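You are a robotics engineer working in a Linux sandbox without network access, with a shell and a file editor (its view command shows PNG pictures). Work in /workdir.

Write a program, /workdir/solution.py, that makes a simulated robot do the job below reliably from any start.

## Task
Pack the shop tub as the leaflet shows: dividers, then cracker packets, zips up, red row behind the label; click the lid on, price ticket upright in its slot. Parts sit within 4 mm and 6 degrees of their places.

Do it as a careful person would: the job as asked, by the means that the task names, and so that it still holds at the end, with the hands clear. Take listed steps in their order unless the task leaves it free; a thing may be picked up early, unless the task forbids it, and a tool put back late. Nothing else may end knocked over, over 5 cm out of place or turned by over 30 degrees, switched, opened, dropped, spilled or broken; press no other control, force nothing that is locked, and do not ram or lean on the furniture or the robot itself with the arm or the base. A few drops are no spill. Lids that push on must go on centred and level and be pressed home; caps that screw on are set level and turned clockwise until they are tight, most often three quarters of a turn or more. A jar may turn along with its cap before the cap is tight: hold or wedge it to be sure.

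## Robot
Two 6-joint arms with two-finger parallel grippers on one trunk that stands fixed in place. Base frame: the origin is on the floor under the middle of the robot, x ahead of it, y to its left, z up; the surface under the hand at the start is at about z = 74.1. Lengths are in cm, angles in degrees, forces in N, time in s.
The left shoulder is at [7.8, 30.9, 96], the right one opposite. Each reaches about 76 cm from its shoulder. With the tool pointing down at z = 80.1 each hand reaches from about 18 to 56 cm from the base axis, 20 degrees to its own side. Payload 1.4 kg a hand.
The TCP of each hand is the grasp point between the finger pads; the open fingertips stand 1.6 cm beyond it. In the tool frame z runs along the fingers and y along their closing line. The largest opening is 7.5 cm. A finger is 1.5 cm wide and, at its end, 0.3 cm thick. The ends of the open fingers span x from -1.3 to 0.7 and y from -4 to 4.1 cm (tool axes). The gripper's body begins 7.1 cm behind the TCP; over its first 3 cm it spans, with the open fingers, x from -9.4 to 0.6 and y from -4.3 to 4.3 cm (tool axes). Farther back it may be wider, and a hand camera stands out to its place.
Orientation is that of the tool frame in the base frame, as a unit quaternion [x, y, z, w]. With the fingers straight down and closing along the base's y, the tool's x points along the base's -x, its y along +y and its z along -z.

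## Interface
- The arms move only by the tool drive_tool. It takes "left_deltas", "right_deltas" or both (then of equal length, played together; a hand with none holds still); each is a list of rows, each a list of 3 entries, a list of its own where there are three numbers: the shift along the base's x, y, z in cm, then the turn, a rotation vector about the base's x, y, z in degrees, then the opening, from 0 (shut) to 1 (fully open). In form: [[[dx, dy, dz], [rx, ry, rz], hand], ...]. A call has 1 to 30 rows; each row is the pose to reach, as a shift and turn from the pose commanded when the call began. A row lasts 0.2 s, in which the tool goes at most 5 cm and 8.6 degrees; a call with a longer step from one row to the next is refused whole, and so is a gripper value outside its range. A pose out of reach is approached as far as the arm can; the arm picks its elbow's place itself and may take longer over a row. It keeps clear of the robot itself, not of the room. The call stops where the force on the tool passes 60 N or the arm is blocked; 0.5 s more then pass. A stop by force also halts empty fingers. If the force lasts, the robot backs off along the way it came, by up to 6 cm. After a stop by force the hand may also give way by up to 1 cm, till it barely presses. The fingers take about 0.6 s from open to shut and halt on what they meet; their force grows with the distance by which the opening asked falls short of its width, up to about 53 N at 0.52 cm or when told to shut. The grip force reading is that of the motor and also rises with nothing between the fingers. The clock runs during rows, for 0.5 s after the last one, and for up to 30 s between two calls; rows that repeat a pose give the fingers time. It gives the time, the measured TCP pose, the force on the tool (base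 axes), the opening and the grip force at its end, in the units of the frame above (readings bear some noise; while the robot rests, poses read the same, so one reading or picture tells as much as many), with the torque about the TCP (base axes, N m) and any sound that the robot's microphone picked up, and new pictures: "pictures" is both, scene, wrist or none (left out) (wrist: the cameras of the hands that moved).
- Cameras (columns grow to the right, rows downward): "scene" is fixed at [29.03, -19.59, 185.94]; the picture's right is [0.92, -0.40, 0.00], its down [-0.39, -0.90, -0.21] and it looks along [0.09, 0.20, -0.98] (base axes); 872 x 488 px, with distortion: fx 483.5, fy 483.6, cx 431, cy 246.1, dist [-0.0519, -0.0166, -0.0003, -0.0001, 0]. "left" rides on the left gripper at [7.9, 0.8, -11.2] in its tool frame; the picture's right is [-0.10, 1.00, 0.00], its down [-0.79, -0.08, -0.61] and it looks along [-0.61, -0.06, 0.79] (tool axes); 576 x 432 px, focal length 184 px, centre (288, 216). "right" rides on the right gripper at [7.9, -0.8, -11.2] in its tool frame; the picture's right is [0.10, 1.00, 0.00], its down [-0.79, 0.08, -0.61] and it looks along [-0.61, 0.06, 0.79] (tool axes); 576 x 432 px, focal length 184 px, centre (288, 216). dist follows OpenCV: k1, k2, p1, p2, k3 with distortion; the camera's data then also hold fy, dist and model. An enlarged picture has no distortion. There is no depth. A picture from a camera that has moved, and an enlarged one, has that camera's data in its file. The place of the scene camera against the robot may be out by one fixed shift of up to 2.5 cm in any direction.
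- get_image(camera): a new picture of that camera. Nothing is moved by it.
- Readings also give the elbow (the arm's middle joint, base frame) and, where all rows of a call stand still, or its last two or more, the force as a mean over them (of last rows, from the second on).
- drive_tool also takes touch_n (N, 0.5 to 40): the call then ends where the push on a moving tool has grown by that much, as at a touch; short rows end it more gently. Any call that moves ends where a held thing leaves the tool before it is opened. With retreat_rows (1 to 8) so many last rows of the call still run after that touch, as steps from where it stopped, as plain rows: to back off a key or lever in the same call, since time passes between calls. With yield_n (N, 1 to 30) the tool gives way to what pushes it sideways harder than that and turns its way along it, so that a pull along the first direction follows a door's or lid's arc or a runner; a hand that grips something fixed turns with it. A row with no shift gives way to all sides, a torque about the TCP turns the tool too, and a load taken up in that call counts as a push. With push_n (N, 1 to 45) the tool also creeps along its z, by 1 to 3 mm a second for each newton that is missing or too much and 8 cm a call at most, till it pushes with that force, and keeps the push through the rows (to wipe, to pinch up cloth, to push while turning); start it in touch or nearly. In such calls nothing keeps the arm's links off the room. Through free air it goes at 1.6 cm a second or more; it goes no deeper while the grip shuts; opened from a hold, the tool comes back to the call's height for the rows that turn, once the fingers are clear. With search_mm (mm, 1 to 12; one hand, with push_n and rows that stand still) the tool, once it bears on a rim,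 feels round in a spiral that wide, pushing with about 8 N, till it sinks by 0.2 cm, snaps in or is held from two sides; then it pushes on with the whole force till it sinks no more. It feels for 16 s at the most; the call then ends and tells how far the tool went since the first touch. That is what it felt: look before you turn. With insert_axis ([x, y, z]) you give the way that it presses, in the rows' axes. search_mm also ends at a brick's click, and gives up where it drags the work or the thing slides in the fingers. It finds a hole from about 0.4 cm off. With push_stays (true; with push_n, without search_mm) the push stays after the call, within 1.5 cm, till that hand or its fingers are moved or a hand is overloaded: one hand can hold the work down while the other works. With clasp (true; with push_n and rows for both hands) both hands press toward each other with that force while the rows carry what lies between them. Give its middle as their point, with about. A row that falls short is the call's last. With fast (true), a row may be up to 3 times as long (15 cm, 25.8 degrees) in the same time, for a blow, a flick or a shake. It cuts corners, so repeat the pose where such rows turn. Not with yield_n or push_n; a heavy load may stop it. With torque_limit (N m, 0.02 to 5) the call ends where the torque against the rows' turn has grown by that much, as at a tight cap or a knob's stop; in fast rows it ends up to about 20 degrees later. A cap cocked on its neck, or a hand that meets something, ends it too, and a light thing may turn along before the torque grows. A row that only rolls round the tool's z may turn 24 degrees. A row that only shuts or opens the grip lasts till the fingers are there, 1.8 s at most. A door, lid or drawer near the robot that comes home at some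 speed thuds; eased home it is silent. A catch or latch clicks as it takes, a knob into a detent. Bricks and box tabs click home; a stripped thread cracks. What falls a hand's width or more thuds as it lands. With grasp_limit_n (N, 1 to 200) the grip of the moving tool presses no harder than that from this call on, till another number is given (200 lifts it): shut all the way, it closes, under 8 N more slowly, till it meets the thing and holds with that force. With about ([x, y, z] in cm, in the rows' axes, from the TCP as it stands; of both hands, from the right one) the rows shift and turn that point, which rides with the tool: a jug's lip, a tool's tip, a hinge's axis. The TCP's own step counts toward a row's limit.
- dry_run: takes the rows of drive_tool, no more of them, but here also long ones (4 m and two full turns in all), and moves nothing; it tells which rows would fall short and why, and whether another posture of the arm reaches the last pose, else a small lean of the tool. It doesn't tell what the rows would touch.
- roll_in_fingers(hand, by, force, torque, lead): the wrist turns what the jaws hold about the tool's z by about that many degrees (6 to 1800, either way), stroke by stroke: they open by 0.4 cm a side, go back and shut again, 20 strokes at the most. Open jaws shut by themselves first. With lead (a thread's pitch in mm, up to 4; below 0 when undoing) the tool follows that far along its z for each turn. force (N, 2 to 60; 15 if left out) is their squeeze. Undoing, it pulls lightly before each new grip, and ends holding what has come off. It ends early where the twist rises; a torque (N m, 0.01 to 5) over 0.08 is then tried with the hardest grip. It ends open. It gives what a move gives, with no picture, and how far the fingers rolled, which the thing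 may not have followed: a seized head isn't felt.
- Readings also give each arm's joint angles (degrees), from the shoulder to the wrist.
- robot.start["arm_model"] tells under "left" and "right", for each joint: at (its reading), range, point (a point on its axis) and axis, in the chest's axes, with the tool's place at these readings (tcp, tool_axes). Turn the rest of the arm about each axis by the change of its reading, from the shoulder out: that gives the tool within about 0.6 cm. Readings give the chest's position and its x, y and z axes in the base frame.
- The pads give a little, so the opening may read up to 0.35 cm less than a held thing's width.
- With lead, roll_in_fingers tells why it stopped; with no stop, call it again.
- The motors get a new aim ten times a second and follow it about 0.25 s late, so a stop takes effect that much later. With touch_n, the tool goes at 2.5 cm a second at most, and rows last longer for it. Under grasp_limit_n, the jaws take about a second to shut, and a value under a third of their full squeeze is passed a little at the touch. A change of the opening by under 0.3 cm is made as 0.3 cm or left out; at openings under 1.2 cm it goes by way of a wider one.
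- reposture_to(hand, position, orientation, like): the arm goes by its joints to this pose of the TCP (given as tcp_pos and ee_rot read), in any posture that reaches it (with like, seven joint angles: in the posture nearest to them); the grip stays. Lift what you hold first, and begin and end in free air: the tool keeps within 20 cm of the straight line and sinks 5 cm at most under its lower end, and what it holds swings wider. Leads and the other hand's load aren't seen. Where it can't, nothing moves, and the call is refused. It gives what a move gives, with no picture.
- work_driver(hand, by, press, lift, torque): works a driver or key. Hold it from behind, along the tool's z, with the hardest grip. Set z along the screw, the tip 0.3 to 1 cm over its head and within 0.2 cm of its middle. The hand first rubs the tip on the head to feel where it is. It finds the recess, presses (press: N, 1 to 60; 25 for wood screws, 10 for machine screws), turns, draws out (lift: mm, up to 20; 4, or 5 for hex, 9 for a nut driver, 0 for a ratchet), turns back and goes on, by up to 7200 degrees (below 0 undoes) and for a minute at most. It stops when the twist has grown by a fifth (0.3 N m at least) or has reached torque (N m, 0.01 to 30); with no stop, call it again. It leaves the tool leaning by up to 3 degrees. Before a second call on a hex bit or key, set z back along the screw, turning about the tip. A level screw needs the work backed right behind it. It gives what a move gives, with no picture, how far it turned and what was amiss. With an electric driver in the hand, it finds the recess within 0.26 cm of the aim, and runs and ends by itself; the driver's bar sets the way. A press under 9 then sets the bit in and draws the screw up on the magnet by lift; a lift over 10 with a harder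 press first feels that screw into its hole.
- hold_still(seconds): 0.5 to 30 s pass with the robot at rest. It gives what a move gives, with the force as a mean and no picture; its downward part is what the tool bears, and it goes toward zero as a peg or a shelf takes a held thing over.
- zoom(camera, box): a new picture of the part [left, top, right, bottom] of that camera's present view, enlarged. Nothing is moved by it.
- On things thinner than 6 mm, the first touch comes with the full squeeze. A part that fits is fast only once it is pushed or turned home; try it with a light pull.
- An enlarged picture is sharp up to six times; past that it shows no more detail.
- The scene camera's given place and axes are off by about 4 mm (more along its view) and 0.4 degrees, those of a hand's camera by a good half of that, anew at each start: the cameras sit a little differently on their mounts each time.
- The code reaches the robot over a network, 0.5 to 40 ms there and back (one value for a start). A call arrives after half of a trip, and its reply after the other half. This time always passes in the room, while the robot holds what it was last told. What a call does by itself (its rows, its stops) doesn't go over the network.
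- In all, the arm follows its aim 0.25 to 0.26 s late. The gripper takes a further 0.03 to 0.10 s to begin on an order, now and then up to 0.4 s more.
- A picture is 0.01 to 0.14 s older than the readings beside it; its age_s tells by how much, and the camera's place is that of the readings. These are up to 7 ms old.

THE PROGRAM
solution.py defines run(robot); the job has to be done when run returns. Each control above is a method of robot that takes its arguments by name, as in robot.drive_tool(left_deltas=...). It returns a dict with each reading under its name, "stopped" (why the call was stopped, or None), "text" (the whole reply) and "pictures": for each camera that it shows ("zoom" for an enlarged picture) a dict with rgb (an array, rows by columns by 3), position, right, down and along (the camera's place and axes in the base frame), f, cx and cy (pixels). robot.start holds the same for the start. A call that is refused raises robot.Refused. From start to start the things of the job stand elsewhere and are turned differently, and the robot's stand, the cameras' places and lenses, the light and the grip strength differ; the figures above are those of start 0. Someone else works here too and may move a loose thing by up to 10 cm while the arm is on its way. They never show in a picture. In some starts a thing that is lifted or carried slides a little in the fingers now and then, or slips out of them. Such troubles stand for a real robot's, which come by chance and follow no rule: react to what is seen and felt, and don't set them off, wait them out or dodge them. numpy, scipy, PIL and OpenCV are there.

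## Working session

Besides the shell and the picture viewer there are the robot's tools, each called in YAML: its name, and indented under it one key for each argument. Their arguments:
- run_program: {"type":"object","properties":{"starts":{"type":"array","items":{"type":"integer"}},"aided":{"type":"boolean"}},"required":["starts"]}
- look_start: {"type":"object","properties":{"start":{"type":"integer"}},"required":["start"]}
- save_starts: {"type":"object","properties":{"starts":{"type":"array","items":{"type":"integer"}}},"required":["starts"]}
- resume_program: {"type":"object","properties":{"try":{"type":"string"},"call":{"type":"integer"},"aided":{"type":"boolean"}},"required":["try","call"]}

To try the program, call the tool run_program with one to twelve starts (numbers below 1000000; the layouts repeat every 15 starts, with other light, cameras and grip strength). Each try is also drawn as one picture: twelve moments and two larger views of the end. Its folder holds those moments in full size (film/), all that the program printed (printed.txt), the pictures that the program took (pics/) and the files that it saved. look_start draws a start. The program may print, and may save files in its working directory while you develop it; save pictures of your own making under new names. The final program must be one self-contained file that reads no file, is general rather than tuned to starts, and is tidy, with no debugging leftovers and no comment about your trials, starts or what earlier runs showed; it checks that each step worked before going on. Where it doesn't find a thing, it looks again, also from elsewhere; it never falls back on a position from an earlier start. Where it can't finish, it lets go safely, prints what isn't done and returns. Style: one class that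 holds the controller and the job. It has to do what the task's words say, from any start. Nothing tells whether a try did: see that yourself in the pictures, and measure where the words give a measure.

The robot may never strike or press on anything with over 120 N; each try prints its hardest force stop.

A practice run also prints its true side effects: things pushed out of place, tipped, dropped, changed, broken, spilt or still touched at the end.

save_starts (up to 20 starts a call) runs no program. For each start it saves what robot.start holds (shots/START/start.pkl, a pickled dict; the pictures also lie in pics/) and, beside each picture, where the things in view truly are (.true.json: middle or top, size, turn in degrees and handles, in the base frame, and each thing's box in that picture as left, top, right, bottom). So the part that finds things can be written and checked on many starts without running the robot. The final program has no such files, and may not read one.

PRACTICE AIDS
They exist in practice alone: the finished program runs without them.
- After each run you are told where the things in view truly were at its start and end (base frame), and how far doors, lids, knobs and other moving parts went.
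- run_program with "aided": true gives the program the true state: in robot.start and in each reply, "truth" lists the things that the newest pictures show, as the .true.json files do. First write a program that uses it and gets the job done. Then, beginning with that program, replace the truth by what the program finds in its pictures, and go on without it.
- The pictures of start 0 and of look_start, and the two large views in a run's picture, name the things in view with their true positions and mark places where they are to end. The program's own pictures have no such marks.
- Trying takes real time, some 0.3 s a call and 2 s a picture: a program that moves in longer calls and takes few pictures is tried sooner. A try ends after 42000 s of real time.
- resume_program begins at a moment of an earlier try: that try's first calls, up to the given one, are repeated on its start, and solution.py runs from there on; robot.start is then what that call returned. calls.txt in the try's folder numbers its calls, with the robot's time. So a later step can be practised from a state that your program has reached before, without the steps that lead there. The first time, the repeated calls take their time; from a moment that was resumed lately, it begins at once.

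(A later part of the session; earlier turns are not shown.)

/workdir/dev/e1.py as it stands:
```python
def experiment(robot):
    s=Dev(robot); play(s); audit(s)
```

run_program:
  starts: [78,79,80,81,82,83,84,85,86,87,88,89]
  aided: true

```text
start 78: the program ran to its end; ended at 1380 s after 530 calls; force stops 0; side effects: none; picture: runs/059_start78/film.png
truly, at the start (base frame, cm): shop tub middle [57.9, 5.0, 78.4], turned -95.0 degrees; red cracker packet middle [50.2, -17.9, 78.4], turned -96.0 degrees; red cracker packet middle [60.8, -12.0, 78.4], turned -96.0 degrees; red cracker packet middle [44.5, -24.4, 78.4], turned -96.0 degrees; orange cracker packet middle [46.0, -10.4, 78.4], turned -96.0 degrees; orange cracker packet middle [59.3, -26.0, 78.4], turned -96.0 degrees; orange cracker packet middle [55.1, -18.5, 78.4], turned -96.0 degrees; green cracker packet middle [55.9, -11.5, 78.4], turned -96.0 degrees; green cracker packet middle [45.3, -17.4, 78.4], turned -96.0 degrees; green cracker packet middle [54.4, -25.5, 78.4], turned -96.0 degrees; white cracker packet middle [60.1, -19.0, 78.4], turned -96.0 degrees; white cracker packet middle [51.0, -10.9, 78.4], turned -96.0 degrees; white cracker packet middle [49.5, -24.9, 78.4], turned -96.0 degrees; short divider middle [45.9, 32.4, 76.8], turned -118.0 degrees; short divider middle [48.2, 31.2, 76.8], turned -118.0 degrees; long divider middle [50.4, 30.0, 76.8], turned -118.0 degrees
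truly, at the end (base frame, cm): shop tub middle [34.5, 0.4, 78.4], turned -90.0 degrees; red cracker packet middle [50.2, -17.9, 78.4], turned -96.0 degrees; red cracker packet middle [60.8, -12.0, 78.4], turned -96.0 degrees; red cracker packet middle [44.5, -24.4, 78.4], turned -96.0 degrees; orange cracker packet middle [46.0, -10.4, 78.4], turned -96.0 degrees; orange cracker packet middle [59.3, -26.0, 78.4], turned -96.0 degrees; orange cracker packet middle [55.1, -18.5, 78.4], turned -96.0 degrees; green cracker packet middle [55.9, -11.5, 78.4], turned -96.0 degrees; green cracker packet middle [45.3, -17.4, 78.4], turned -96.0 degrees; green cracker packet middle [54.4, -25.5, 78.4], turned -96.0 degrees; white cracker packet middle [60.1, -19.0, 78.4], turned -96.0 degrees; white cracker packet middle [51.0, -10.9, 78.4], turned -96.0 degrees; white cracker packet middle [49.5, -24.9, 78.4], turned -96.0 degrees; short divider middle [34.6, -2.8, 76.6], turned -179.0 degrees; short divider middle [34.4, 3.7, 73.9], turned -88.0 degrees; long divider middle [50.5, 30.0, 76.8], turned -118.0 degrees
3:1209s FAIL
AUDIT pac12 32.34 y6 t0; div3 31.61 y28 t90;
real 3335 s

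start 79: the program ran to its end; ended at 1325 s after 511 calls; force stops 0; side effects: none; picture: runs/059_start79/film.png
truly, at the start (base frame, cm): shop tub middle [53.6, -2.4, 78.6], turned -71.0 degrees; red cracker packet middle [53.7, -30.5, 78.6], turned -60.0 degrees; red cracker packet middle [58.5, -19.9, 78.6], turned -60.0 degrees; red cracker packet middle [53.0, -38.7, 78.6], turned -60.0 degrees; orange cracker packet middle [46.3, -27.1, 78.6], turned -60.0 degrees; orange cracker packet middle [65.3, -31.5, 78.6], turned -60.0 degrees; orange cracker packet middle [57.8, -28.1, 78.6], turned -60.0 degrees; green cracker packet middle [54.5, -22.3, 78.6], turned -60.0 degrees; green cracker packet middle [49.7, -32.9, 78.6], turned -60.0 degrees; green cracker packet middle [61.2, -33.9, 78.6], turned -60.0 degrees; white cracker packet middle [61.9, -25.7, 78.6], turned -60.0 degrees; white cracker packet middle [50.4, -24.7, 78.6], turned -60.0 degrees; white cracker packet middle [57.1, -36.3, 78.6], turned -60.0 degrees; short divider middle [42.9, 23.7, 77.1], turned -74.0 degrees; short divider middle [45.3, 24.4, 77.1], turned -74.0 degrees; long divider middle [47.7, 25.1, 77.1], turned -74.0 degrees
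truly, at the end (base frame, cm): shop tub middle [37.2, 1.6, 78.6], turned -90.0 degrees; red cracker packet middle [53.7, -30.5, 78.6], turned -60.0 degrees; red cracker packet middle [58.5, -19.9, 78.6], turned -60.0 degrees; red cracker packet middle [53.0, -38.7, 78.6], turned -60.0 degrees; orange cracker packet middle [46.3, -27.1, 78.6], turned -60.0 degrees; orange cracker packet middle [65.3, -31.5, 78.6], turned -60.0 degrees; orange cracker packet middle [57.8, -28.1, 78.6], turned -60.0 degrees; green cracker packet middle [54.5, -22.3, 78.6], turned -60.0 degrees; green cracker packet middle [49.7, -32.9, 78.6], turned -60.0 degrees; green cracker packet middle [61.2, -33.9, 78.6], turned -60.0 degrees; white cracker packet middle [61.9, -25.7, 78.6], turned -60.0 degrees; white cracker packet middle [50.4, -24.7, 78.6], turned -60.0 degrees; white cracker packet middle [57.1, -36.3, 78.6], turned -60.0 degrees; short divider middle [37.3, -4.8, 74.4], turned 0.0 degrees; short divider middle [45.3, 24.4, 77.1], turned -74.0 degrees; long divider middle [47.7, 25.1, 77.1], turned -74.0 degrees
2:1189s FAIL
AUDIT pac12 40.93 y30 t0; div3 25.26 y16 t90;
real 3163 s

start 80: the program ran to its end; ended at 571 s after 303 calls; force stops 0; side effects: none; picture: runs/059_start80/film.png
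truly, at the start (base frame, cm): shop tub middle [56.7, -12.3, 79.4], turned -128.0 degrees; red cracker packet middle [40.5, -39.0, 79.4], turned -72.0 degrees; red cracker packet middle [47.8, -29.2, 79.4], turned -72.0 degrees; red cracker packet middle [38.0, -47.2, 79.4], turned -72.0 degrees; orange cracker packet middle [33.6, -33.8, 79.4], turned -72.0 degrees; orange cracker packet middle [52.2, -42.7, 79.4], turned -72.0 degrees; orange cracker packet middle [45.3, -37.4, 79.4], turned -72.0 degrees; green cracker packet middle [43.1, -30.7, 79.4], turned -72.0 degrees; green cracker packet middle [35.8, -40.5, 79.4], turned -72.0 degrees; green cracker packet middle [47.4, -44.2, 79.4], turned -72.0 degrees; white cracker packet middle [50.0, -35.9, 79.4], turned -72.0 degrees; white cracker packet middle [38.4, -32.2, 79.4], turned -72.0 degrees; white cracker packet middle [42.7, -45.7, 79.4], turned -72.0 degrees; short divider middle [46.0, 25.1, 77.7], turned -128.0 degrees; short divider middle [48.0, 23.5, 77.7], turned -128.0 degrees; long divider middle [50.1, 21.9, 77.7], turned -128.0 degrees
truly, at the end (base frame, cm): shop tub middle [37.4, -0.3, 79.4], turned -89.0 degrees; red cracker packet middle [47.8, -29.2, 79.4], turned -72.0 degrees; red cracker packet middle [38.0, -47.2, 79.4], turned -72.0 degrees; orange cracker packet middle [33.6, -33.8, 79.4], turned -72.0 degrees; orange cracker packet middle [52.2, -42.7, 79.4], turned -72.0 degrees; orange cracker packet middle [45.3, -37.4, 79.4], turned -72.0 degrees; green cracker packet middle [43.1, -30.7, 79.4], turned -72.0 degrees; green cracker packet middle [47.4, -44.2, 79.4], turned -72.0 degrees; white cracker packet middle [50.0, -35.9, 79.4], turned -72.0 degrees; white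 cracker packet middle [38.4, -32.2, 79.4], turned -72.0 degrees; white cracker packet middle [42.7, -45.7, 79.4], turned -72.0 degrees; short divider middle [37.4, -3.5, 77.5], turned -179.0 degrees; short divider middle [37.3, 2.9, 77.5], turned -179.0 degrees; long divider middle [40.4, -0.3, 77.5], turned 91.0 degrees; long divider middle [37.3, -0.3, 77.5], turned 91.0 degrees; long divider middle [34.4, -0.4, 77.5], turned -89.0 degrees
3:160s 6:187s
AUDIT pac12 39.55 y17 t0; div5 0.10 y0 t0;
real 1508 s

start 81: the program ran to its end; ended at 1229 s after 537 calls; force stops 0; side effects: none; picture: runs/059_start81/film.png
truly, at the start (base frame, cm): shop tub middle [58.0, -6.0, 79.6], turned -117.0 degrees; red cracker packet middle [50.3, -31.1, 79.6], turned -129.0 degrees; red cracker packet middle [62.1, -31.9, 79.6], turned -129.0 degrees; red cracker packet middle [42.2, -33.4, 79.6], turned -129.0 degrees; orange cracker packet middle [50.9, -22.7, 79.6], turned -129.0 degrees; orange cracker packet middle [53.4, -42.5, 79.6], turned -129.0 degrees; orange cracker packet middle [54.0, -34.2, 79.6], turned -129.0 degrees; green cracker packet middle [58.4, -28.9, 79.6], turned -129.0 degrees; green cracker packet middle [46.5, -28.1, 79.6], turned -129.0 degrees; green cracker packet middle [49.7, -39.5, 79.6], turned -129.0 degrees; white cracker packet middle [57.8, -37.2, 79.6], turned -129.0 degrees; white cracker packet middle [54.6, -25.8, 79.6], turned -129.0 degrees; white cracker packet middle [45.9, -36.4, 79.6], turned -129.0 degrees; short divider middle [48.2, 20.0, 78.0], turned -78.0 degrees; short divider middle [50.7, 20.5, 78.0], turned -78.0 degrees; long divider middle [53.1, 21.0, 78.0], turned -78.0 degrees
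truly, at the end (base frame, cm): shop tub middle [36.9, -1.5, 79.6], turned -90.0 degrees; red cracker packet middle [50.3, -31.1, 79.6], turned -129.0 degrees; red cracker packet middle [62.1, -31.9, 79.6], turned -129.0 degrees; red cracker packet middle [42.2, -33.4, 79.6], turned -129.0 degrees; orange cracker packet middle [50.9, -22.7, 79.6], turned -129.0 degrees; orange cracker packet middle [53.4, -42.5, 79.6], turned -129.0 degrees; orange cracker packet middle [54.0, -34.2, 79.6], turned -129.0 degrees; green cracker packet middle [58.4, -28.9, 79.6], turned -129.0 degrees; green cracker packet middle [46.5, -28.1, 79.6], turned -129.0 degrees; green cracker packet middle [49.7, -39.5, 79.6], turned -129.0 degrees; white cracker packet middle [57.8, -37.2, 79.6], turned -129.0 degrees; white cracker packet middle [54.6, -25.8, 79.6], turned -129.0 degrees; white cracker packet middle [45.9, -36.4, 79.6], turned -129.0 degrees; short divider middle [36.9, -4.7, 77.8], turned 0.0 degrees; short divider middle [36.9, 1.5, 77.8], turned 0.0 degrees; long divider middle [39.8, -1.5, 77.8], turned -90.0 degrees
2:116s 5:852s
AUDIT pac12 39.15 y39 t0; div3 0.18 y0 t0;
real 3107 s

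start 82: the program ran to its end; ended at 1462 s after 587 calls; force stops 0; side effects: none; picture: runs/059_start82/film.png
truly, at the start (base frame, cm): shop tub middle [51.4, 5.0, 78.2], turned -84.0 degrees; red cracker packet middle [43.1, -22.9, 78.2], turned -105.0 degrees; red cracker packet middle [54.0, -18.8, 78.2], turned -105.0 degrees; red cracker packet middle [36.8, -28.1, 78.2], turned -105.0 degrees; orange cracker packet middle [40.3, -15.1, 78.2], turned -105.0 degrees; orange cracker packet middle [50.6, -31.8, 78.2], turned -105.0 degrees; orange cracker packet middle [47.7, -24.1, 78.2], turned -105.0 degrees; green cracker packet middle [49.5, -17.6, 78.2], turned -105.0 degrees; green cracker packet middle [38.6, -21.6, 78.2], turned -105.0 degrees; green cracker packet middle [46.0, -30.6, 78.2], turned -105.0 degrees; white cracker packet middle [52.3, -25.3, 78.2], turned -105.0 degrees; white cracker packet middle [44.9, -16.4, 78.2], turned -105.0 degrees; white cracker packet middle [41.4, -29.4, 78.2], turned -105.0 degrees; short divider middle [40.0, 38.5, 76.7], turned -85.0 degrees; short divider middle [42.5, 38.7, 76.7], turned -85.0 degrees; long divider middle [44.9, 39.0, 76.7], turned -85.0 degrees
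truly, at the end (base frame, cm): shop tub middle [30.3, 0.7, 78.2], turned -89.0 degrees; red cracker packet middle [43.1, -22.9, 78.2], turned -105.0 degrees; red cracker packet middle [54.0, -18.8, 78.2], turned -105.0 degrees; red cracker packet middle [36.8, -28.1, 78.2], turned -105.0 degrees; orange cracker packet middle [40.3, -15.1, 78.2], turned -105.0 degrees; orange cracker packet middle [50.6, -31.8, 78.2], turned -105.0 degrees; orange cracker packet middle [47.7, -24.1, 78.2], turned -105.0 degrees; green cracker packet middle [49.5, -17.6, 78.2], turned -105.0 degrees; green cracker packet middle [38.6, -21.6, 78.2], turned -105.0 degrees; green cracker packet middle [46.0, -30.6, 78.2], turned -105.0 degrees; white cracker packet middle [52.3, -25.3, 78.2], turned -105.0 degrees; white cracker packet middle [44.9, -16.4, 78.2], turned -105.0 degrees; white cracker packet middle [41.4, -29.4, 78.2], turned -105.0 degrees; short divider middle [30.3, -2.3, 76.5], turned 1.0 degrees; short divider middle [30.3, 3.8, 76.5], turned 1.0 degrees; long divider middle [42.6, 10.5, 73.6], turned -84.0 degrees
3:196s 4:1125s FAIL
AUDIT pac12 34.89 y16 t0; div3 14.16 y5 t90;
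real 3352 s

start 83: the program ran to its end; ended at 1427 s after 571 calls; force stops 0; side effects: none; picture: runs/059_start83/film.png
truly, at the start (base frame, cm): shop tub middle [53.6, -8.3, 78.6], turned -115.0 degrees; red cracker packet middle [47.3, -33.0, 78.6], turned -92.0 degrees; red cracker packet middle [57.4, -26.5, 78.6], turned -92.0 degrees; red cracker packet middle [42.2, -39.7, 78.6], turned -92.0 degrees; orange cracker packet middle [42.8, -25.9, 78.6], turned -92.0 degrees; orange cracker packet middle [56.8, -40.3, 78.6], turned -92.0 degrees; orange cracker packet middle [52.2, -33.2, 78.6], turned -92.0 degrees; green cracker packet middle [52.5, -26.3, 78.6], turned -92.0 degrees; green cracker packet middle [42.5, -32.8, 78.6], turned -92.0 degrees; green cracker packet middle [51.9, -40.1, 78.6], turned -92.0 degrees; white cracker packet middle [57.1, -33.4, 78.6], turned -92.0 degrees; white cracker packet middle [47.6, -26.1, 78.6], turned -92.0 degrees; white cracker packet middle [47.0, -39.9, 78.6], turned -92.0 degrees; short divider middle [55.2, 31.1, 77.0], turned -123.0 degrees; short divider middle [57.3, 29.7, 77.0], turned -123.0 degrees; long divider middle [59.4, 28.3, 77.0], turned -123.0 degrees
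truly, at the end (base frame, cm): shop tub middle [38.5, 10.1, 78.6], turned -88.0 degrees; red cracker packet middle [47.3, -33.0, 78.6], turned -92.0 degrees; red cracker packet middle [57.4, -26.5, 78.6], turned -92.0 degrees; red cracker packet middle [42.2, -39.7, 78.6], turned -92.0 degrees; orange cracker packet middle [42.8, -25.9, 78.6], turned -92.0 degrees; orange cracker packet middle [56.8, -40.3, 78.6], turned -92.0 degrees; orange cracker packet middle [52.2, -33.2, 78.6], turned -92.0 degrees; green cracker packet middle [52.5, -26.3, 78.6], turned -92.0 degrees; green cracker packet middle [42.5, -32.8, 78.6], turned -92.0 degrees; green cracker packet middle [51.9, -40.1, 78.6], turned -92.0 degrees; white cracker packet middle [57.1, -33.4, 78.6], turned -92.0 degrees; white cracker packet middle [47.6, -26.1, 78.6], turned -92.0 degrees; white cracker packet middle [47.0, -39.9, 78.6], turned -92.0 degrees; short divider middle [38.7, 7.0, 76.8], turned -178.0 degrees; short divider middle [38.3, 13.3, 76.8], turned -178.0 degrees; long divider middle [41.4, 10.2, 76.8], turned 93.0 degrees
3:104s 5:1107s FAIL
AUDIT pac12 47.76 y4 t0; div3 0.19 y1 t2;
real 3339 s

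start 84: the program ran to its end; ended at 636 s after 303 calls; force stops 0; side effects: none; picture: runs/059_start84/film.png
truly, at the start (base frame, cm): shop tub middle [57.0, -10.2, 78.5], turned -76.0 degrees; red cracker packet middle [47.0, -38.2, 78.5], turned -68.0 degrees; red cracker packet middle [53.6, -28.0, 78.5], turned -68.0 degrees; red cracker packet middle [45.0, -46.7, 78.5], turned -68.0 degrees; orange cracker packet middle [39.7, -33.5, 78.5], turned -68.0 degrees; orange cracker packet middle [58.9, -41.1, 78.5], turned -68.0 degrees; orange cracker packet middle [51.6, -36.4, 78.5], turned -68.0 degrees; green cracker packet middle [49.0, -29.8, 78.5], turned -68.0 degrees; green cracker packet middle [42.4, -40.1, 78.5], turned -68.0 degrees; green cracker packet middle [54.2, -43.0, 78.5], turned -68.0 degrees; white cracker packet middle [56.2, -34.5, 78.5], turned -68.0 degrees; white cracker packet middle [44.3, -31.7, 78.5], turned -68.0 degrees; white cracker packet middle [49.6, -44.8, 78.5], turned -68.0 degrees; short divider middle [50.4, 17.6, 76.8], turned -126.0 degrees; short divider middle [52.5, 16.1, 76.8], turned -126.0 degrees; long divider middle [54.6, 14.6, 76.8], turned -126.0 degrees
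truly, at the end (base frame, cm): shop tub middle [35.7, -1.7, 78.5], turned -89.0 degrees; red cracker packet middle [47.0, -38.2, 78.5], turned -68.0 degrees; red cracker packet middle [53.6, -28.0, 78.5], turned -68.0 degrees; red cracker packet middle [45.0, -46.7, 78.5], turned -68.0 degrees; orange cracker packet middle [39.7, -33.5, 78.5], turned -68.0 degrees; orange cracker packet middle [58.9, -41.1, 78.5], turned -68.0 degrees; orange cracker packet middle [51.6, -36.4, 78.5], turned -68.0 degrees; green cracker packet middle [49.0, -29.8, 78.5], turned -68.0 degrees; green cracker packet middle [42.4, -40.1, 78.5], turned -68.0 degrees; green cracker packet middle [54.2, -43.0, 78.5], turned -68.0 degrees; white cracker packet middle [56.2, -34.5, 78.5], turned -68.0 degrees; white cracker packet middle [44.3, -31.7, 78.5], turned -68.0 degrees; white cracker packet middle [49.6, -44.8, 78.5], turned -68.0 degrees; short divider middle [35.8, -4.9, 76.6], turned 1.0 degrees; short divider middle [35.7, 1.5, 76.6], turned 1.0 degrees; long divider middle [38.7, -1.6, 76.6], turned -89.0 degrees
2:217s 4:129s
AUDIT pac12 40.05 y21 t0; div3 0.11 y0 t0;
real 1732 s

start 85: the program ran to its end; ended at 631 s after 305 calls; force stops 0; side effects: none; picture: runs/059_start85/film.png
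truly, at the start (base frame, cm): shop tub middle [55.3, -2.6, 79.5], turned -88.0 degrees; red cracker packet middle [49.8, -26.5, 79.5], turned -92.0 degrees; red cracker packet middle [59.4, -20.2, 79.5], turned -92.0 degrees; red cracker packet middle [44.9, -33.0, 79.5], turned -92.0 degrees; orange cracker packet middle [45.4, -19.7, 79.5], turned -92.0 degrees; orange cracker packet middle [58.9, -33.5, 79.5], turned -92.0 degrees; orange cracker packet middle [54.5, -26.7, 79.5], turned -92.0 degrees; green cracker packet middle [54.7, -20.1, 79.5], turned -92.0 degrees; green cracker packet middle [45.2, -26.4, 79.5], turned -92.0 degrees; green cracker packet middle [54.3, -33.3, 79.5], turned -92.0 degrees; white cracker packet middle [59.2, -26.8, 79.5], turned -92.0 degrees; white cracker packet middle [50.1, -19.9, 79.5], turned -92.0 degrees; white cracker packet middle [49.6, -33.1, 79.5], turned -92.0 degrees; short divider middle [45.1, 32.4, 77.9], turned -76.0 degrees; short divider middle [47.5, 33.0, 77.9], turned -76.0 degrees; long divider middle [49.8, 33.5, 77.9], turned -76.0 degrees
truly, at the end (base frame, cm): shop tub middle [39.2, -0.7, 79.5], turned -90.0 degrees; red cracker packet middle [49.8, -26.5, 79.5], turned -92.0 degrees; red cracker packet middle [59.4, -20.2, 79.5], turned -92.0 degrees; red cracker packet middle [44.9, -33.0, 79.5], turned -92.0 degrees; orange cracker packet middle [45.4, -19.7, 79.5], turned -92.0 degrees; green cracker packet middle [54.7, -20.1, 79.5], turned -92.0 degrees; green cracker packet middle [45.2, -26.4, 79.5], turned -92.0 degrees; white cracker packet middle [50.1, -19.9, 79.5], turned -92.0 degrees; short divider middle [39.2, -3.7, 77.8], turned 0.0 degrees; short divider middle [39.2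, 2.3, 77.8], turned 0.0 degrees; long divider middle [42.0, -0.7, 77.8], turned -90.0 degrees; long divider middle [39.1, -0.7, 77.8], turned -91.0 degrees; long divider middle [36.4, -0.7, 77.8], turned 90.0 degrees; price ticket middle [42.2, 31.3, 77.7], turned -76.0 degrees; shop tub lid middle [78.0, 36.3, 76.2], turned -115.0 degrees; bag rack middle [52.2, -26.6, 76.5], turned -92.0 degrees
2:120s 6:244s
AUDIT pac12 35.36 y2 t0; div5 0.14 y1 t1; tic1 34.84 y14 t3; lid1 56.28 y25 t0;
real 1756 s

start 86: the program ran to its end; ended at 1329 s after 551 calls; force stops 0; side effects: none; picture: runs/059_start86/film.png
truly, at the start (base frame, cm): shop tub middle [54.2, 1.6, 77.8], turned -74.0 degrees; red cracker packet middle [50.9, -23.7, 77.8], turned -105.0 degrees; red cracker packet middle [61.6, -19.6, 77.8], turned -105.0 degrees; red cracker packet middle [44.8, -28.9, 77.8], turned -105.0 degrees; orange cracker packet middle [48.1, -16.1, 77.8], turned -105.0 degrees; orange cracker packet middle [58.3, -32.4, 77.8], turned -105.0 degrees; orange cracker packet middle [55.4, -24.9, 77.8], turned -105.0 degrees; green cracker packet middle [57.1, -18.5, 77.8], turned -105.0 degrees; green cracker packet middle [46.4, -22.5, 77.8], turned -105.0 degrees; green cracker packet middle [53.8, -31.3, 77.8], turned -105.0 degrees; white cracker packet middle [60.0, -26.0, 77.8], turned -105.0 degrees; white cracker packet middle [52.6, -17.3, 77.8], turned -105.0 degrees; white cracker packet middle [49.3, -30.1, 77.8], turned -105.0 degrees; short divider middle [36.8, 26.3, 76.3], turned -71.0 degrees; short divider middle [39.1, 27.0, 76.3], turned -71.0 degrees; long divider middle [41.4, 27.8, 76.3], turned -71.0 degrees
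truly, at the end (base frame, cm): shop tub middle [37.7, -3.7, 77.8], turned -89.0 degrees; red cracker packet middle [50.9, -23.7, 77.8], turned -105.0 degrees; red cracker packet middle [61.6, -19.6, 77.8], turned -105.0 degrees; red cracker packet middle [44.8, -28.9, 77.8], turned -105.0 degrees; orange cracker packet middle [48.1, -16.1, 77.8], turned -105.0 degrees; orange cracker packet middle [58.3, -32.4, 77.8], turned -105.0 degrees; orange cracker packet middle [55.4, -24.9, 77.8], turned -105.0 degrees; green cracker packet middle [57.1, -18.5, 77.8], turned -105.0 degrees; green cracker packet middle [46.4, -22.5, 77.8], turned -105.0 degrees; green cracker packet middle [53.8, -31.3, 77.8], turned -105.0 degrees; white cracker packet middle [60.0, -26.0, 77.8], turned -105.0 degrees; white cracker packet middle [52.6, -17.3, 77.8], turned -105.0 degrees; white cracker packet middle [49.3, -30.1, 77.8], turned -105.0 degrees; short divider middle [37.7, -6.7, 76.1], turned 1.0 degrees; short divider middle [36.7, 15.0, 73.2], turned -40.0 degrees; long divider middle [41.4, 27.8, 76.3], turned -71.0 degrees
3:1186s FAIL
AUDIT pac12 32.81 y16 t0; div3 32.70 y41 t90;
real 3194 s

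start 87: the program ran to its end; ended at 962 s after 450 calls; force stops 0; side effects: none; picture: runs/059_start87/film.png
truly, at the start (base frame, cm): shop tub middle [52.6, 11.1, 79.6], turned -80.0 degrees; red cracker packet middle [53.4, -13.5, 79.6], turned -93.0 degrees; red cracker packet middle [63.2, -7.2, 79.6], turned -93.0 degrees; red cracker packet middle [48.3, -20.1, 79.6], turned -93.0 degrees; orange cracker packet middle [48.9, -6.6, 79.6], turned -93.0 degrees; orange cracker packet middle [62.6, -20.7, 79.6], turned -93.0 degrees; orange cracker packet middle [58.1, -13.7, 79.6], turned -93.0 degrees; green cracker packet middle [58.4, -7.0, 79.6], turned -93.0 degrees; green cracker packet middle [48.6, -13.3, 79.6], turned -93.0 degrees; green cracker packet middle [57.8, -20.5, 79.6], turned -93.0 degrees; white cracker packet middle [62.9, -14.0, 79.6], turned -93.0 degrees; white cracker packet middle [53.7, -6.8, 79.6], turned -93.0 degrees; white cracker packet middle [53.1, -20.3, 79.6], turned -93.0 degrees; short divider middle [38.2, 49.0, 78.1], turned -87.0 degrees; short divider middle [40.7, 49.1, 78.1], turned -87.0 degrees; long divider middle [43.1, 49.2, 78.1], turned -87.0 degrees
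truly, at the end (base frame, cm): shop tub middle [36.4, -0.9, 79.6], turned -90.0 degrees; red cracker packet middle [53.4, -13.5, 79.6], turned -93.0 degrees; red cracker packet middle [63.2, -7.2, 79.6], turned -93.0 degrees; red cracker packet middle [48.3, -20.1, 79.6], turned -93.0 degrees; orange cracker packet middle [48.9, -6.6, 79.6], turned -93.0 degrees; orange cracker packet middle [62.6, -20.7, 79.6], turned -93.0 degrees; orange cracker packet middle [58.1, -13.7, 79.6], turned -93.0 degrees; green cracker packet middle [58.4, -7.0, 79.6], turned -93.0 degrees; green cracker packet middle [48.6, -13.3, 79.6], turned -93.0 degrees; green cracker packet middle [57.8, -20.5, 79.6], turned -93.0 degrees; white cracker packet middle [62.9, -14.0, 79.6], turned -93.0 degrees; white cracker packet middle [53.7, -6.8, 79.6], turned -93.0 degrees; white cracker packet middle [53.1, -20.3, 79.6], turned -93.0 degrees; short divider middle [36.4, -3.9, 77.9], turned -180.0 degrees; short divider middle [36.4, 2.1, 77.9], turned -180.0 degrees; long divider middle [39.2, -0.9, 77.9], turned 90.0 degrees
3:167s 6:570s
AUDIT pac12 31.63 y3 t0; div3 0.14 y0 t0;
real 2518 s

start 88: the program ran to its end; ended at 703 s after 326 calls; force stops 0; side effects: none; picture: runs/059_start88/film.png
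truly, at the start (base frame, cm): shop tub middle [51.0, 13.4, 78.6], turned -70.0 degrees; red cracker packet middle [52.2, -12.2, 78.6], turned -95.0 degrees; red cracker packet middle [62.2, -6.4, 78.6], turned -95.0 degrees; red cracker packet middle [46.8, -18.4, 78.6], turned -95.0 degrees; orange cracker packet middle [48.1, -5.1, 78.6], turned -95.0 degrees; orange cracker packet middle [60.9, -19.7, 78.6], turned -95.0 degrees; orange cracker packet middle [56.9, -12.6, 78.6], turned -95.0 degrees; green cracker packet middle [57.5, -6.0, 78.6], turned -95.0 degrees; green cracker packet middle [47.5, -11.7, 78.6], turned -95.0 degrees; green cracker packet middle [56.2, -19.3, 78.6], turned -95.0 degrees; white cracker packet middle [61.6, -13.1, 78.6], turned -95.0 degrees; white cracker packet middle [52.8, -5.5, 78.6], turned -95.0 degrees; white cracker packet middle [51.5, -18.8, 78.6], turned -95.0 degrees; short divider middle [39.7, 33.7, 77.0], turned -65.0 degrees; short divider middle [41.9, 34.7, 77.0], turned -65.0 degrees; long divider middle [44.1, 35.8, 77.0], turned -65.0 degrees
truly, at the end (base frame, cm): shop tub middle [36.8, 1.2, 78.6], turned -90.0 degrees; red cracker packet middle [52.2, -12.2, 78.6], turned -95.0 degrees; red cracker packet middle [62.2, -6.4, 78.6], turned -95.0 degrees; red cracker packet middle [46.8, -18.4, 78.6], turned -95.0 degrees; orange cracker packet middle [48.1, -5.1, 78.6], turned -95.0 degrees; orange cracker packet middle [60.9, -19.7, 78.6], turned -95.0 degrees; orange cracker packet middle [56.9, -12.6, 78.6], turned -95.0 degrees; green cracker packet middle [57.5, -6.0, 78.6], turned -95.0 degrees; green cracker packet middle [47.5, -11.7, 78.6], turned -95.0 degrees; green cracker packet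 middle [56.2, -19.3, 78.6], turned -95.0 degrees; white cracker packet middle [61.6, -13.1, 78.6], turned -95.0 degrees; white cracker packet middle [52.8, -5.5, 78.6], turned -95.0 degrees; white cracker packet middle [51.5, -18.8, 78.6], turned -95.0 degrees; short divider middle [36.7, -1.7, 76.8], turned 0.0 degrees; short divider middle [36.7, 4.3, 76.8], turned 1.0 degrees; long divider middle [39.6, 1.2, 76.8], turned -90.0 degrees
3:171s 6:286s
AUDIT pac12 30.43 y5 t0; div3 0.19 y1 t2;
real 2108 s

start 89: the program ran to its end; ended at 570 s after 282 calls; force stops 0; side effects: none; picture: runs/059_start89/film.png
truly, at the start (base frame, cm): shop tub middle [56.4, -9.2, 78.4], turned -86.0 degrees; red cracker packet middle [49.9, -40.4, 78.4], turned -99.0 degrees; red cracker packet middle [60.3, -35.2, 78.4], turned -99.0 degrees; red cracker packet middle [44.1, -46.3, 78.4], turned -99.0 degrees; orange cracker packet middle [46.3, -33.0, 78.4], turned -99.0 degrees; orange cracker packet middle [58.2, -48.6, 78.4], turned -99.0 degrees; orange cracker packet middle [54.6, -41.2, 78.4], turned -99.0 degrees; green cracker packet middle [55.6, -34.5, 78.4], turned -99.0 degrees; green cracker packet middle [45.2, -39.7, 78.4], turned -99.0 degrees; green cracker packet middle [53.5, -47.8, 78.4], turned -99.0 degrees; white cracker packet middle [59.3, -41.9, 78.4], turned -99.0 degrees; white cracker packet middle [51.0, -33.8, 78.4], turned -99.0 degrees; white cracker packet middle [48.8, -47.1, 78.4], turned -99.0 degrees; short divider middle [43.4, 23.3, 76.9], turned -79.0 degrees; short divider middle [45.8, 23.7, 76.9], turned -79.0 degrees; long divider middle [48.3, 24.2, 76.9], turned -79.0 degrees
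truly, at the end (base frame, cm): shop tub middle [37.9, -1.3, 78.4], turned -90.0 degrees; red cracker packet middle [49.9, -40.4, 78.4], turned -99.0 degrees; red cracker packet middle [60.3, -35.2, 78.4], turned -99.0 degrees; red cracker packet middle [44.1, -46.3, 78.4], turned -99.0 degrees; orange cracker packet middle [46.3, -33.0, 78.4], turned -99.0 degrees; orange cracker packet middle [58.2, -48.6, 78.4], turned -99.0 degrees; orange cracker packet middle [54.6, -41.2, 78.4], turned -99.0 degrees; green cracker packet middle [55.6, -34.5, 78.4], turned -99.0 degrees; green cracker packet middle [45.2, -39.7, 78.4], turned -99.0 degrees; green cracker packet middle [53.5, -47.8, 78.4], turned -99.0 degrees; white cracker packet middle [59.3, -41.9, 78.4], turned -99.0 degrees; white cracker packet middle [51.0, -33.8, 78.4], turned -99.0 degrees; white cracker packet middle [48.8, -47.1, 78.4], turned -99.0 degrees; short divider middle [37.9, -4.4, 76.7], turned 0.0 degrees; short divider middle [37.9, 1.7, 76.7], turned 0.0 degrees; long divider middle [40.8, -1.3, 76.7], turned -90.0 degrees
3:114s 5:203s
AUDIT pac12 47.43 y9 t0; div3 0.18 y0 t0;
real 1626 s
```

```bash
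cd /workdir && ls && cat build.sh && wc -l src/*.py && ls runs 2>/dev/null | tail -5; ls -d */ | head -30
```

```text
build.sh
dev
pics
runs
shots
solution.py
src
src_bak9
start0
#!/bin/sh
# ./build.sh        -> final program;  ./build.sh dev/e1.py -> with dev hooks
cd /workdir
if [ -n "$1" ]; then cat src/*.py dev/hook.py "$1" > solution.py; else cat src/*.py > solution.py; fi
python3 -m pyflakes solution.py 2>/dev/null | head; python3 -c "import ast;ast.parse(open('solution.py').read())"
   135 src/a_geo.py
   172 src/b_shapes.py
   303 src/c_vision.py
   440 src/d_core.py
   818 src/e_job.py
    16 src/z_end.py
  1884 total
059_start85
059_start86
059_start87
059_start88
059_start89
dev/
pics/
runs/
shots/
src/
src_bak9/
start0/
```

```bash
cd /workdir && cat src/a_geo.py src/b_shapes.py
```

```text
"""Packs the shop tub: dividers, cracker packets, lid and price ticket.

Every thing is an edge model that is fitted to the hand cameras' pictures. One Kalman filter holds
the places of the things together with the arms' hidden errors, so each look also calibrates the
arm that took it. Lengths are in cm at the things' nominal size; their common scale is estimated.
"""
from contextlib import suppress
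from functools import partial
from itertools import product
from types import SimpleNamespace as Record

import cv2
import numpy as np
from scipy.ndimage import gaussian_filter, gaussian_filter1d, map_coordinates
from scipy.optimize import linear_sum_assignment
from scipy.spatial import ConvexHull
from scipy.spatial.distance import cdist
from scipy.spatial.transform import Rotation

U, V, W = np.eye(3)
ZERO = np.zeros(3)
DEG = np.pi / 180
ORIGIN = np.array([45., 0., 74.])
JOINTS = [0, 1, 3, 4, 5, 6]
OPEN, EMPTY, TIP = 7.5, .025, 1.6
SWING = np.arange(-42, 43, 6)
SIDE_POST, FRONT_POST = (28, 25, 106, -34, 42), (15, 12, 104, -70, 30)


# ---------------------------------------------------------------- geometry

def frame(rotation=np.eye(3), position=ZERO):
    pose = np.eye(4)
    pose[:3, :3], pose[:3, 3] = rotation, position
    return pose


def inverse(pose):
    return frame(pose[:3, :3].T, -pose[:3, :3].T @ pose[:3, 3])


def rotation(vector):
    return cv2.Rodrigues(np.asarray(vector, float))[0]


def turn_vector(matrix):
    sine = (matrix - matrix.T)[[2, 0, 1], [1, 2, 0]] / 2
    if np.trace(matrix) < 2.9:
        return cv2.Rodrigues(np.ascontiguousarray(matrix))[0].ravel()
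    return sine * (1 + sine @ sine / 6)


def twist(six):
    return frame(rotation(six[3:]), six[:3])


def untwist(pose):
    return np.r_[pose[:3, 3], turn_vector(pose[:3, :3])]


def shift(x=0., y=0., z=0.):
    return frame(position=(x, y, z))


def turn(axis, degrees):
    return frame(rotation(axis * degrees * DEG))


def apply(pose, points):
    return np.asarray(points, float) @ pose[:3, :3].T + pose[:3, 3]


def heading(pose):
    return np.arctan2(pose[1, 0], pose[0, 0]) / DEG


def blend(start, end, part):
    six = untwist(inverse(start) @ end)
    return start @ twist(six * part)


def from_quaternion(q):
    q = np.array(q, float) / np.linalg.norm(q)
    sine = np.linalg.norm(q[:3])
    return rotation(q[:3] / max(sine, 1e-9) * 2 * np.arctan2(sine, q[3]))


def tool(yaw=0., pitch=0., roll=0.):
    """Fingers down, camera behind; pitch leans them away from the camera, roll to its left."""
    return turn(W, yaw) @ turn(U, roll) @ turn(V, -pitch) @ frame(np.diag([-1., 1., -1.]))


def sigmas(length, angle):
    return np.r_[np.broadcast_to(length, 3), np.broadcast_to(angle, 3) * DEG]


def on_table(x=0., y=0.):
    return shift(x, y, ORIGIN[2])


def box_points(box, spacing=2.5):
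    """A lattice over a box that is given as three (low, high) pairs."""
    axes = [np.linspace(low, high, 2 + int((high - low) / spacing)) for low, high in box]
    return np.stack(np.meshgrid(*axes), -1).reshape(-1, 3)


def forward(chain, joints, jacobian=False):
    pose, axes, points = np.eye(4), [], []
    for axis, point, angle in zip(chain.axes, chain.points, (joints - chain.zero) * DEG):
        axes.append(pose[:3, :3] @ axis)
        points.append(pose[:3, :3] @ point + pose[:3, 3])
        about = rotation(axis * angle)
        pose = pose @ frame(about, point - about @ point)
    pose = pose @ chain.tool
    if not jacobian:
        return pose
    return pose, np.vstack([np.cross(axes, pose[:3, 3] - points).T, np.transpose(axes)])


def solve_joints(chain, target, joints, limits):
    """The joints nearest to the target pose, and the miss in cm."""
    weight = np.array([1, 1, 1, 20, 20, 20.])
    for _ in range(40):
        pose, jacobian = forward(chain, joints, True)
        miss = weight * np.r_[target[:3, 3] - pose[:3, 3], turn_vector(target[:3, :3] @ pose[:3, :3].T)]
        if np.linalg.norm(miss) < .003:
            break
        jacobian = jacobian * weight[:, None]
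        step = np.linalg.solve(jacobian.T @ jacobian + .3 * np.eye(6), jacobian.T @ miss) / DEG
        moved = np.clip(joints + step * min(1, 25 / np.abs(step).max()), *limits.T)
        if np.abs(moved - joints).max() < .002:
            break
        joints = moved
    return joints, np.linalg.norm(miss)


# ---------------------------------------------------------------- edge models
# A thing's axes: u along its length, v across (the tub's label faces -v), w up from its foot.

# A tint mixes red, green, blue, and the least and the greatest of the three. Yellow has two mixes,
# as it may lie before a darker ground or before a paler yellow.
TINTS = {'green': [(-1, 1, 0, 0, 0)], 'blue': [(-1, 0, 1, 0, 0)], 'red': [(1, -1, 0, 0, 0)],
         'yellow': [(.7, .5, -1, 0, 0), (.4, .4, -1.5, 0, 0)], 'pale': [(-.2, .2, 1, 0, 0)],
         'bright': [(.33, .34, .33, 0, 0)], 'pink': [(.7, -1.3, .6, 0, 0)], 'grey': [(0, 0, 0, 1.3, -1)],
         'scarlet': [(.6, -1, 0, 0, 0), (.4, 0, -1, 0, 0)], 'white': [(0, 0, 0, 1.1, -.6)]}
TINT_MIX = np.array([(mixes[0], mixes[-1]) for mixes in TINTS.values()], np.float32)
POINT, ALONG, FACE, OTHER = (slice(k, k + 3) for k in (0, 3, 6, 9))
TINT, BAR, WEIGHT, RADIUS, ROUGH = range(12, 17)

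TUB = Record(length=9.44, width=5.98, height=9.64, floor=.32, groove=3.02, row=2.91, cell=6.17)
PLATE = Record(long=9.085, short=5.615, height=5.3, half=.1)
PACKET = Record(width=2.7, half=1.01, height=8.48,
                skin=[(2.76, .03, 8.38), (2.63, .03, -.16), (2.08, .41, -.05), (0, .48, -.04), (2.17, .72, 1.15),
                      (2.06, .84, 4.49), (0, .96, 1.37), (0, 1., 5.12), (1.63, .99, 3.4)])
SKIN = ConvexHull([(end * u, side * v, w) for u, v, w in PACKET.skin for end in (-1, 1) for side in (-1, 1)])
TRAY = Record(pitch=6.85, row=4.81, foot=.585, height=3.44)
RACK = Record(pitch=2.5, foot=.585, height=1.73, length=4.13)
TICKET = Record(width=2.92, height=4.83, band=3.87)
LID = Record(length=9.8, width=6.35, height=.9, ridge=3.53, half=.77, top=2.9, seat=9.15, floor=1.7)
NEAR_SITE = on_table(34, 0) @ turn(W, -90)
COLOURS = {'red': (.07, .0), 'orange': (.05, -.04), 'green': (-.03, -.05), 'white': (0, 0)}


def edge(start, end, face, tint, other=ZERO, bar=0., weight=1., radius=0., rough=.05, step=.5):
    """Samples of an edge whose tint falls toward face; with other, only where it is an outline."""
    start, end = np.array(start, float), np.array(end, float)
    length = np.linalg.norm(end - start)
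    count = max(1, round(length / step))
    points = start + (end - start) * ((np.arange(count) + .5) / count)[:, None]
    rest = np.r_[(end - start) / length, face, other, list(TINTS).index(tint), bar, weight, radius, rough]
    return np.c_[points, np.tile(rest, (count, 1))]


def model(edges=(), blocks=(), convex=False, panes=()):
    """Edge samples, blocks (u0, u1, v0, v1, w0, w1) that hide what lies behind, and panes that do not."""
    blocks, panes = (np.sort(np.array(boxes, float).reshape(-1, 3, 2), axis=2) for boxes in (blocks, panes))
    return Record(edges=np.vstack([np.zeros((0, 17)), *edges]), blocks=blocks, inner=blocks[:0] if convex else blocks,
                  solids=np.vstack([blocks, panes]))


def placed(shape, pose, panes=()):
    edges = shape.edges.copy()
    edges[:, POINT] = apply(pose, edges[:, POINT])
    for part in (ALONG, FACE, OTHER):
        edges[:, part] = edges[:, part] @ pose[:3, :3].T
    return model([edges], apply(pose, shape.blocks.transpose(0, 2, 1)).transpose(0, 2, 1), not len(shape.inner), panes)


def joined(*shapes):
    return model([shape.edges for shape in shapes], np.vstack([shape.blocks for shape in shapes]))


def plate_model(length, height, tint, tops, bottoms, notches=(), upright=True):
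    """Of an upright plate the top shows as a lit bar; else it is an outline like the other sides."""
    half, edges = PLATE.half, []
    for side in (-1, 1):
        v = side * half
        edges += [edge((a, 0, height), (b, 0, height), side * V, tint, radius=.085) if upright
                  else edge((a, v, height), (b, v, height), W, tint, side * V) for a, b in tops]
        edges += [edge((a, v, 0), (b, v, 0), -W, tint, side * V, weight=.6) for a, b in bottoms]
        for end in (-1, 1):
            edges.append(edge((end * length, v, .5), (end * length, v, height - .5), end * U, tint, side * V, step=.3))
            edges += [edge((u - end * .15, v, low), (u - end * .15, v, high), end * U, tint, side * V, weight=.5)
                      for u, low, high in notches]
    return model(edges, [(-length, length, -half, half, 0, height)])


def long_model(upright=True):
    return plate_model(PLATE.long, PLATE.height, 'yellow', [(-8.7, 8.7)], [(-8.6, -3.6), (-2.4, 2.4), (3.6, 8.6)],
                       [(u, .5, 2.5) for u in (-TUB.groove, TUB.groove)], upright)


def short_model(upright=True):
    return plate_model(PLATE.short, PLATE.height, 'blue', [(-5.3, -3.4), (-2.4, -.5), (.5, 2.4), (3.4, 5.3)],
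                       [(-5.2, 5.2)], [(u, 2.9, 4.8) for u in (-TUB.row, 0, TUB.row)], upright)


def ticket_model(upright=True):
    """Where it lies anyhow, its red band and its price tell which way up it is."""
    width, height, band = TICKET.width, TICKET.height, TICKET.band
    card = plate_model(width, height, 'pale', [(-2.7, 2.7)], [(-2.7, 2.7)])
    edges = [plate_model(width, band, 'white', [], [(-2.7, 2.7)]).edges]
    for v in (-PLATE.half, PLATE.half):
        edges += [edge((-u, v, w), (u, v, w), face, tint, rough=.08) for u, w, face, tint in
                  ((2.7, height, W, 'scarlet'), (2.7, band, W, 'white'), (2.1, 3.36, -W, 'bright'), (2.1, 1.7, W, 'bright'))]
    return card if upright else model(edges, card.blocks)


def rack_model():
    edges, blocks = [], []
    for slot in range(-3, 3):
        for side in (-1, 1):
            near, far = (slot * RACK.pitch + side * v for v in (.165, .853))
            blocks.append((-RACK.length, RACK.length, near, far, 0, RACK.height))
            edges += [edge((-3.8, v, RACK.height), (3.8, v, RACK.height), face, 'bright', weight=.3, step=.9)
                      for v, face in ((near, -side * V), (far, side * V))]
    return model(edges, blocks)


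def tray_model():
    length, outer, inner, top, edges, blocks = 10.42, 1.617, 1.139, TRAY.height, [], []
    for row in range(4):
        v = (row - 1.5) * TRAY.row
        for side in (-1, 1):
            edges.append(edge((-length, v + side * outer, top), (length, v + side * outer, top), side * V, 'green',
                              step=.7))
            edges += [edge((u - 2.9, v + side * inner, top), (u + 2.9, v + side * inner, top), -side * V, 'green',
                           step=.7) for u in (-TRAY.pitch, 0, TRAY.pitch)]
            edges += [edge((side * u, v - 1, top), (side * u, v + 1, top), side * face, 'green', step=.3)
                      for u, face in ((3.08, -U), (3.70, U), (9.82, -U), (length, U))]
            blocks += [(-length, length, v + side * inner, v + side * outer, 0, top),
                       (side * 9.82, side * length, v - outer, v + outer, 0, top)]
    return model(edges, blocks, panes=[(-length, length, -8.85, 8.85, 0, top)])


def packet_model():
    """A pillow: wherever its skin turns away from the eye, it shows greyer than what lies behind."""
    width, half, height = PACKET.width, PACKET.half, PACKET.height
    edges = []
    for face, corners in enumerate(SKIN.simplices):
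        for k, other in enumerate(SKIN.neighbors[face]):
            normals, (start, end) = SKIN.equations[[face, other], :3], SKIN.points[np.delete(corners, k)]
            over_hollow = abs(start[1] - end[1]) > .1 and max(start[2], end[2]) > 7
            if face < other and normals[0] @ normals[1] < .999 and not over_hollow:
                edges.append(edge(start, end, normals[0], 'grey', normals[1], rough=.09, step=.35))
    edges += [edge((u, 0, 7.2), (u, 0, 8.3), np.sign(u) * U, 'grey', np.sign(v) * V, rough=.09, step=.3)
              for u, v, _ in SKIN.points[:4]]
    return model(edges, [(-2.2, 2.2, -half, half, 0, 6.4), (-width, width, -.4, .4, 0, height)], True)


def tub_model():
    length, width, edges, walls = 9.33, 5.845, [], []
    for side in (-1, 1):
        for w, weight in ((9.546, 1.), (.15, .5)):
            edges.append(edge((-9, side * width, w), (9, side * width, w), V, 'pale', bar=.2, weight=weight))
            edges.append(edge((side * length, -5.5, w), (side * length, 5.5, w), U, 'pale', bar=.2, weight=weight))
        edges.append(edge((side * 4.18, -6, 1.2), (side * 4.18, -6, 3.5), side * U, 'red', step=.3))
        edges.append(edge((-3.9, -6, 2.35 + side * 1.45), (3.9, -6, 2.35 + side * 1.45), side * W, 'red'))
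        walls += [(-length, length, side * width - .12, side * width + .12, 0, TUB.height),
                  (side * length - .12, side * length + .12, -width, width, 0, TUB.height)]
    floor = -length, length, -width, width, 0, TUB.floor
    return model(edges, [(-4.1, 4.1, -5.97, -5.87, 1., 3.7)], panes=[floor, *walls])


def lid_model():
    radius, edges = .35, []
    length, width = LID.length - radius, LID.width - radius
    for side in (-1, 1):
        for w, face in ((LID.height - radius, W), (radius, -W)):
            edges.append(edge((-9, side * width, w), (9, side * width, w), side * V, 'pink', face, radius=radius))
            edges.append(edge((side * length, -5.6, w), (side * length, 5.6, w), side * U, 'pink', face, radius=radius))
    return model(edges, [(-LID.length, LID.length, -LID.width, LID.width, 0, LID.height),
                         (-LID.ridge, LID.ridge, -LID.half, LID.half, LID.height, LID.top)], True)


def hand_model(opening):
    levels = [(1.7, .4, -1.6, .45), (.4, -.9, -2.7, .7), (-.9, -2.4, -3.9, 1.25), (-2.4, -4, -5.2, 1.8),
              (-4, -5.6, -6.5, 2.4)]
    blocks = [(back, .75, side * (opening / 2 - .05), side * (opening / 2 + thick), low, high)
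              for low, high, back, thick in levels for side in (-1, 1)]
    return model([], blocks + [(-9.4, .8, -5.5, 5.5, -20, -5.6)])



def hand_points(opening, spacing=2.5):
    boxes = [*hand_model(opening).blocks[:-1], ((-9.4, .8), (-5, 5), (-12, -7)), ((5.5, 10), (-3, 3), (-14, -9.9))]
    return np.vstack([box_points(box, spacing) for box in boxes])
```

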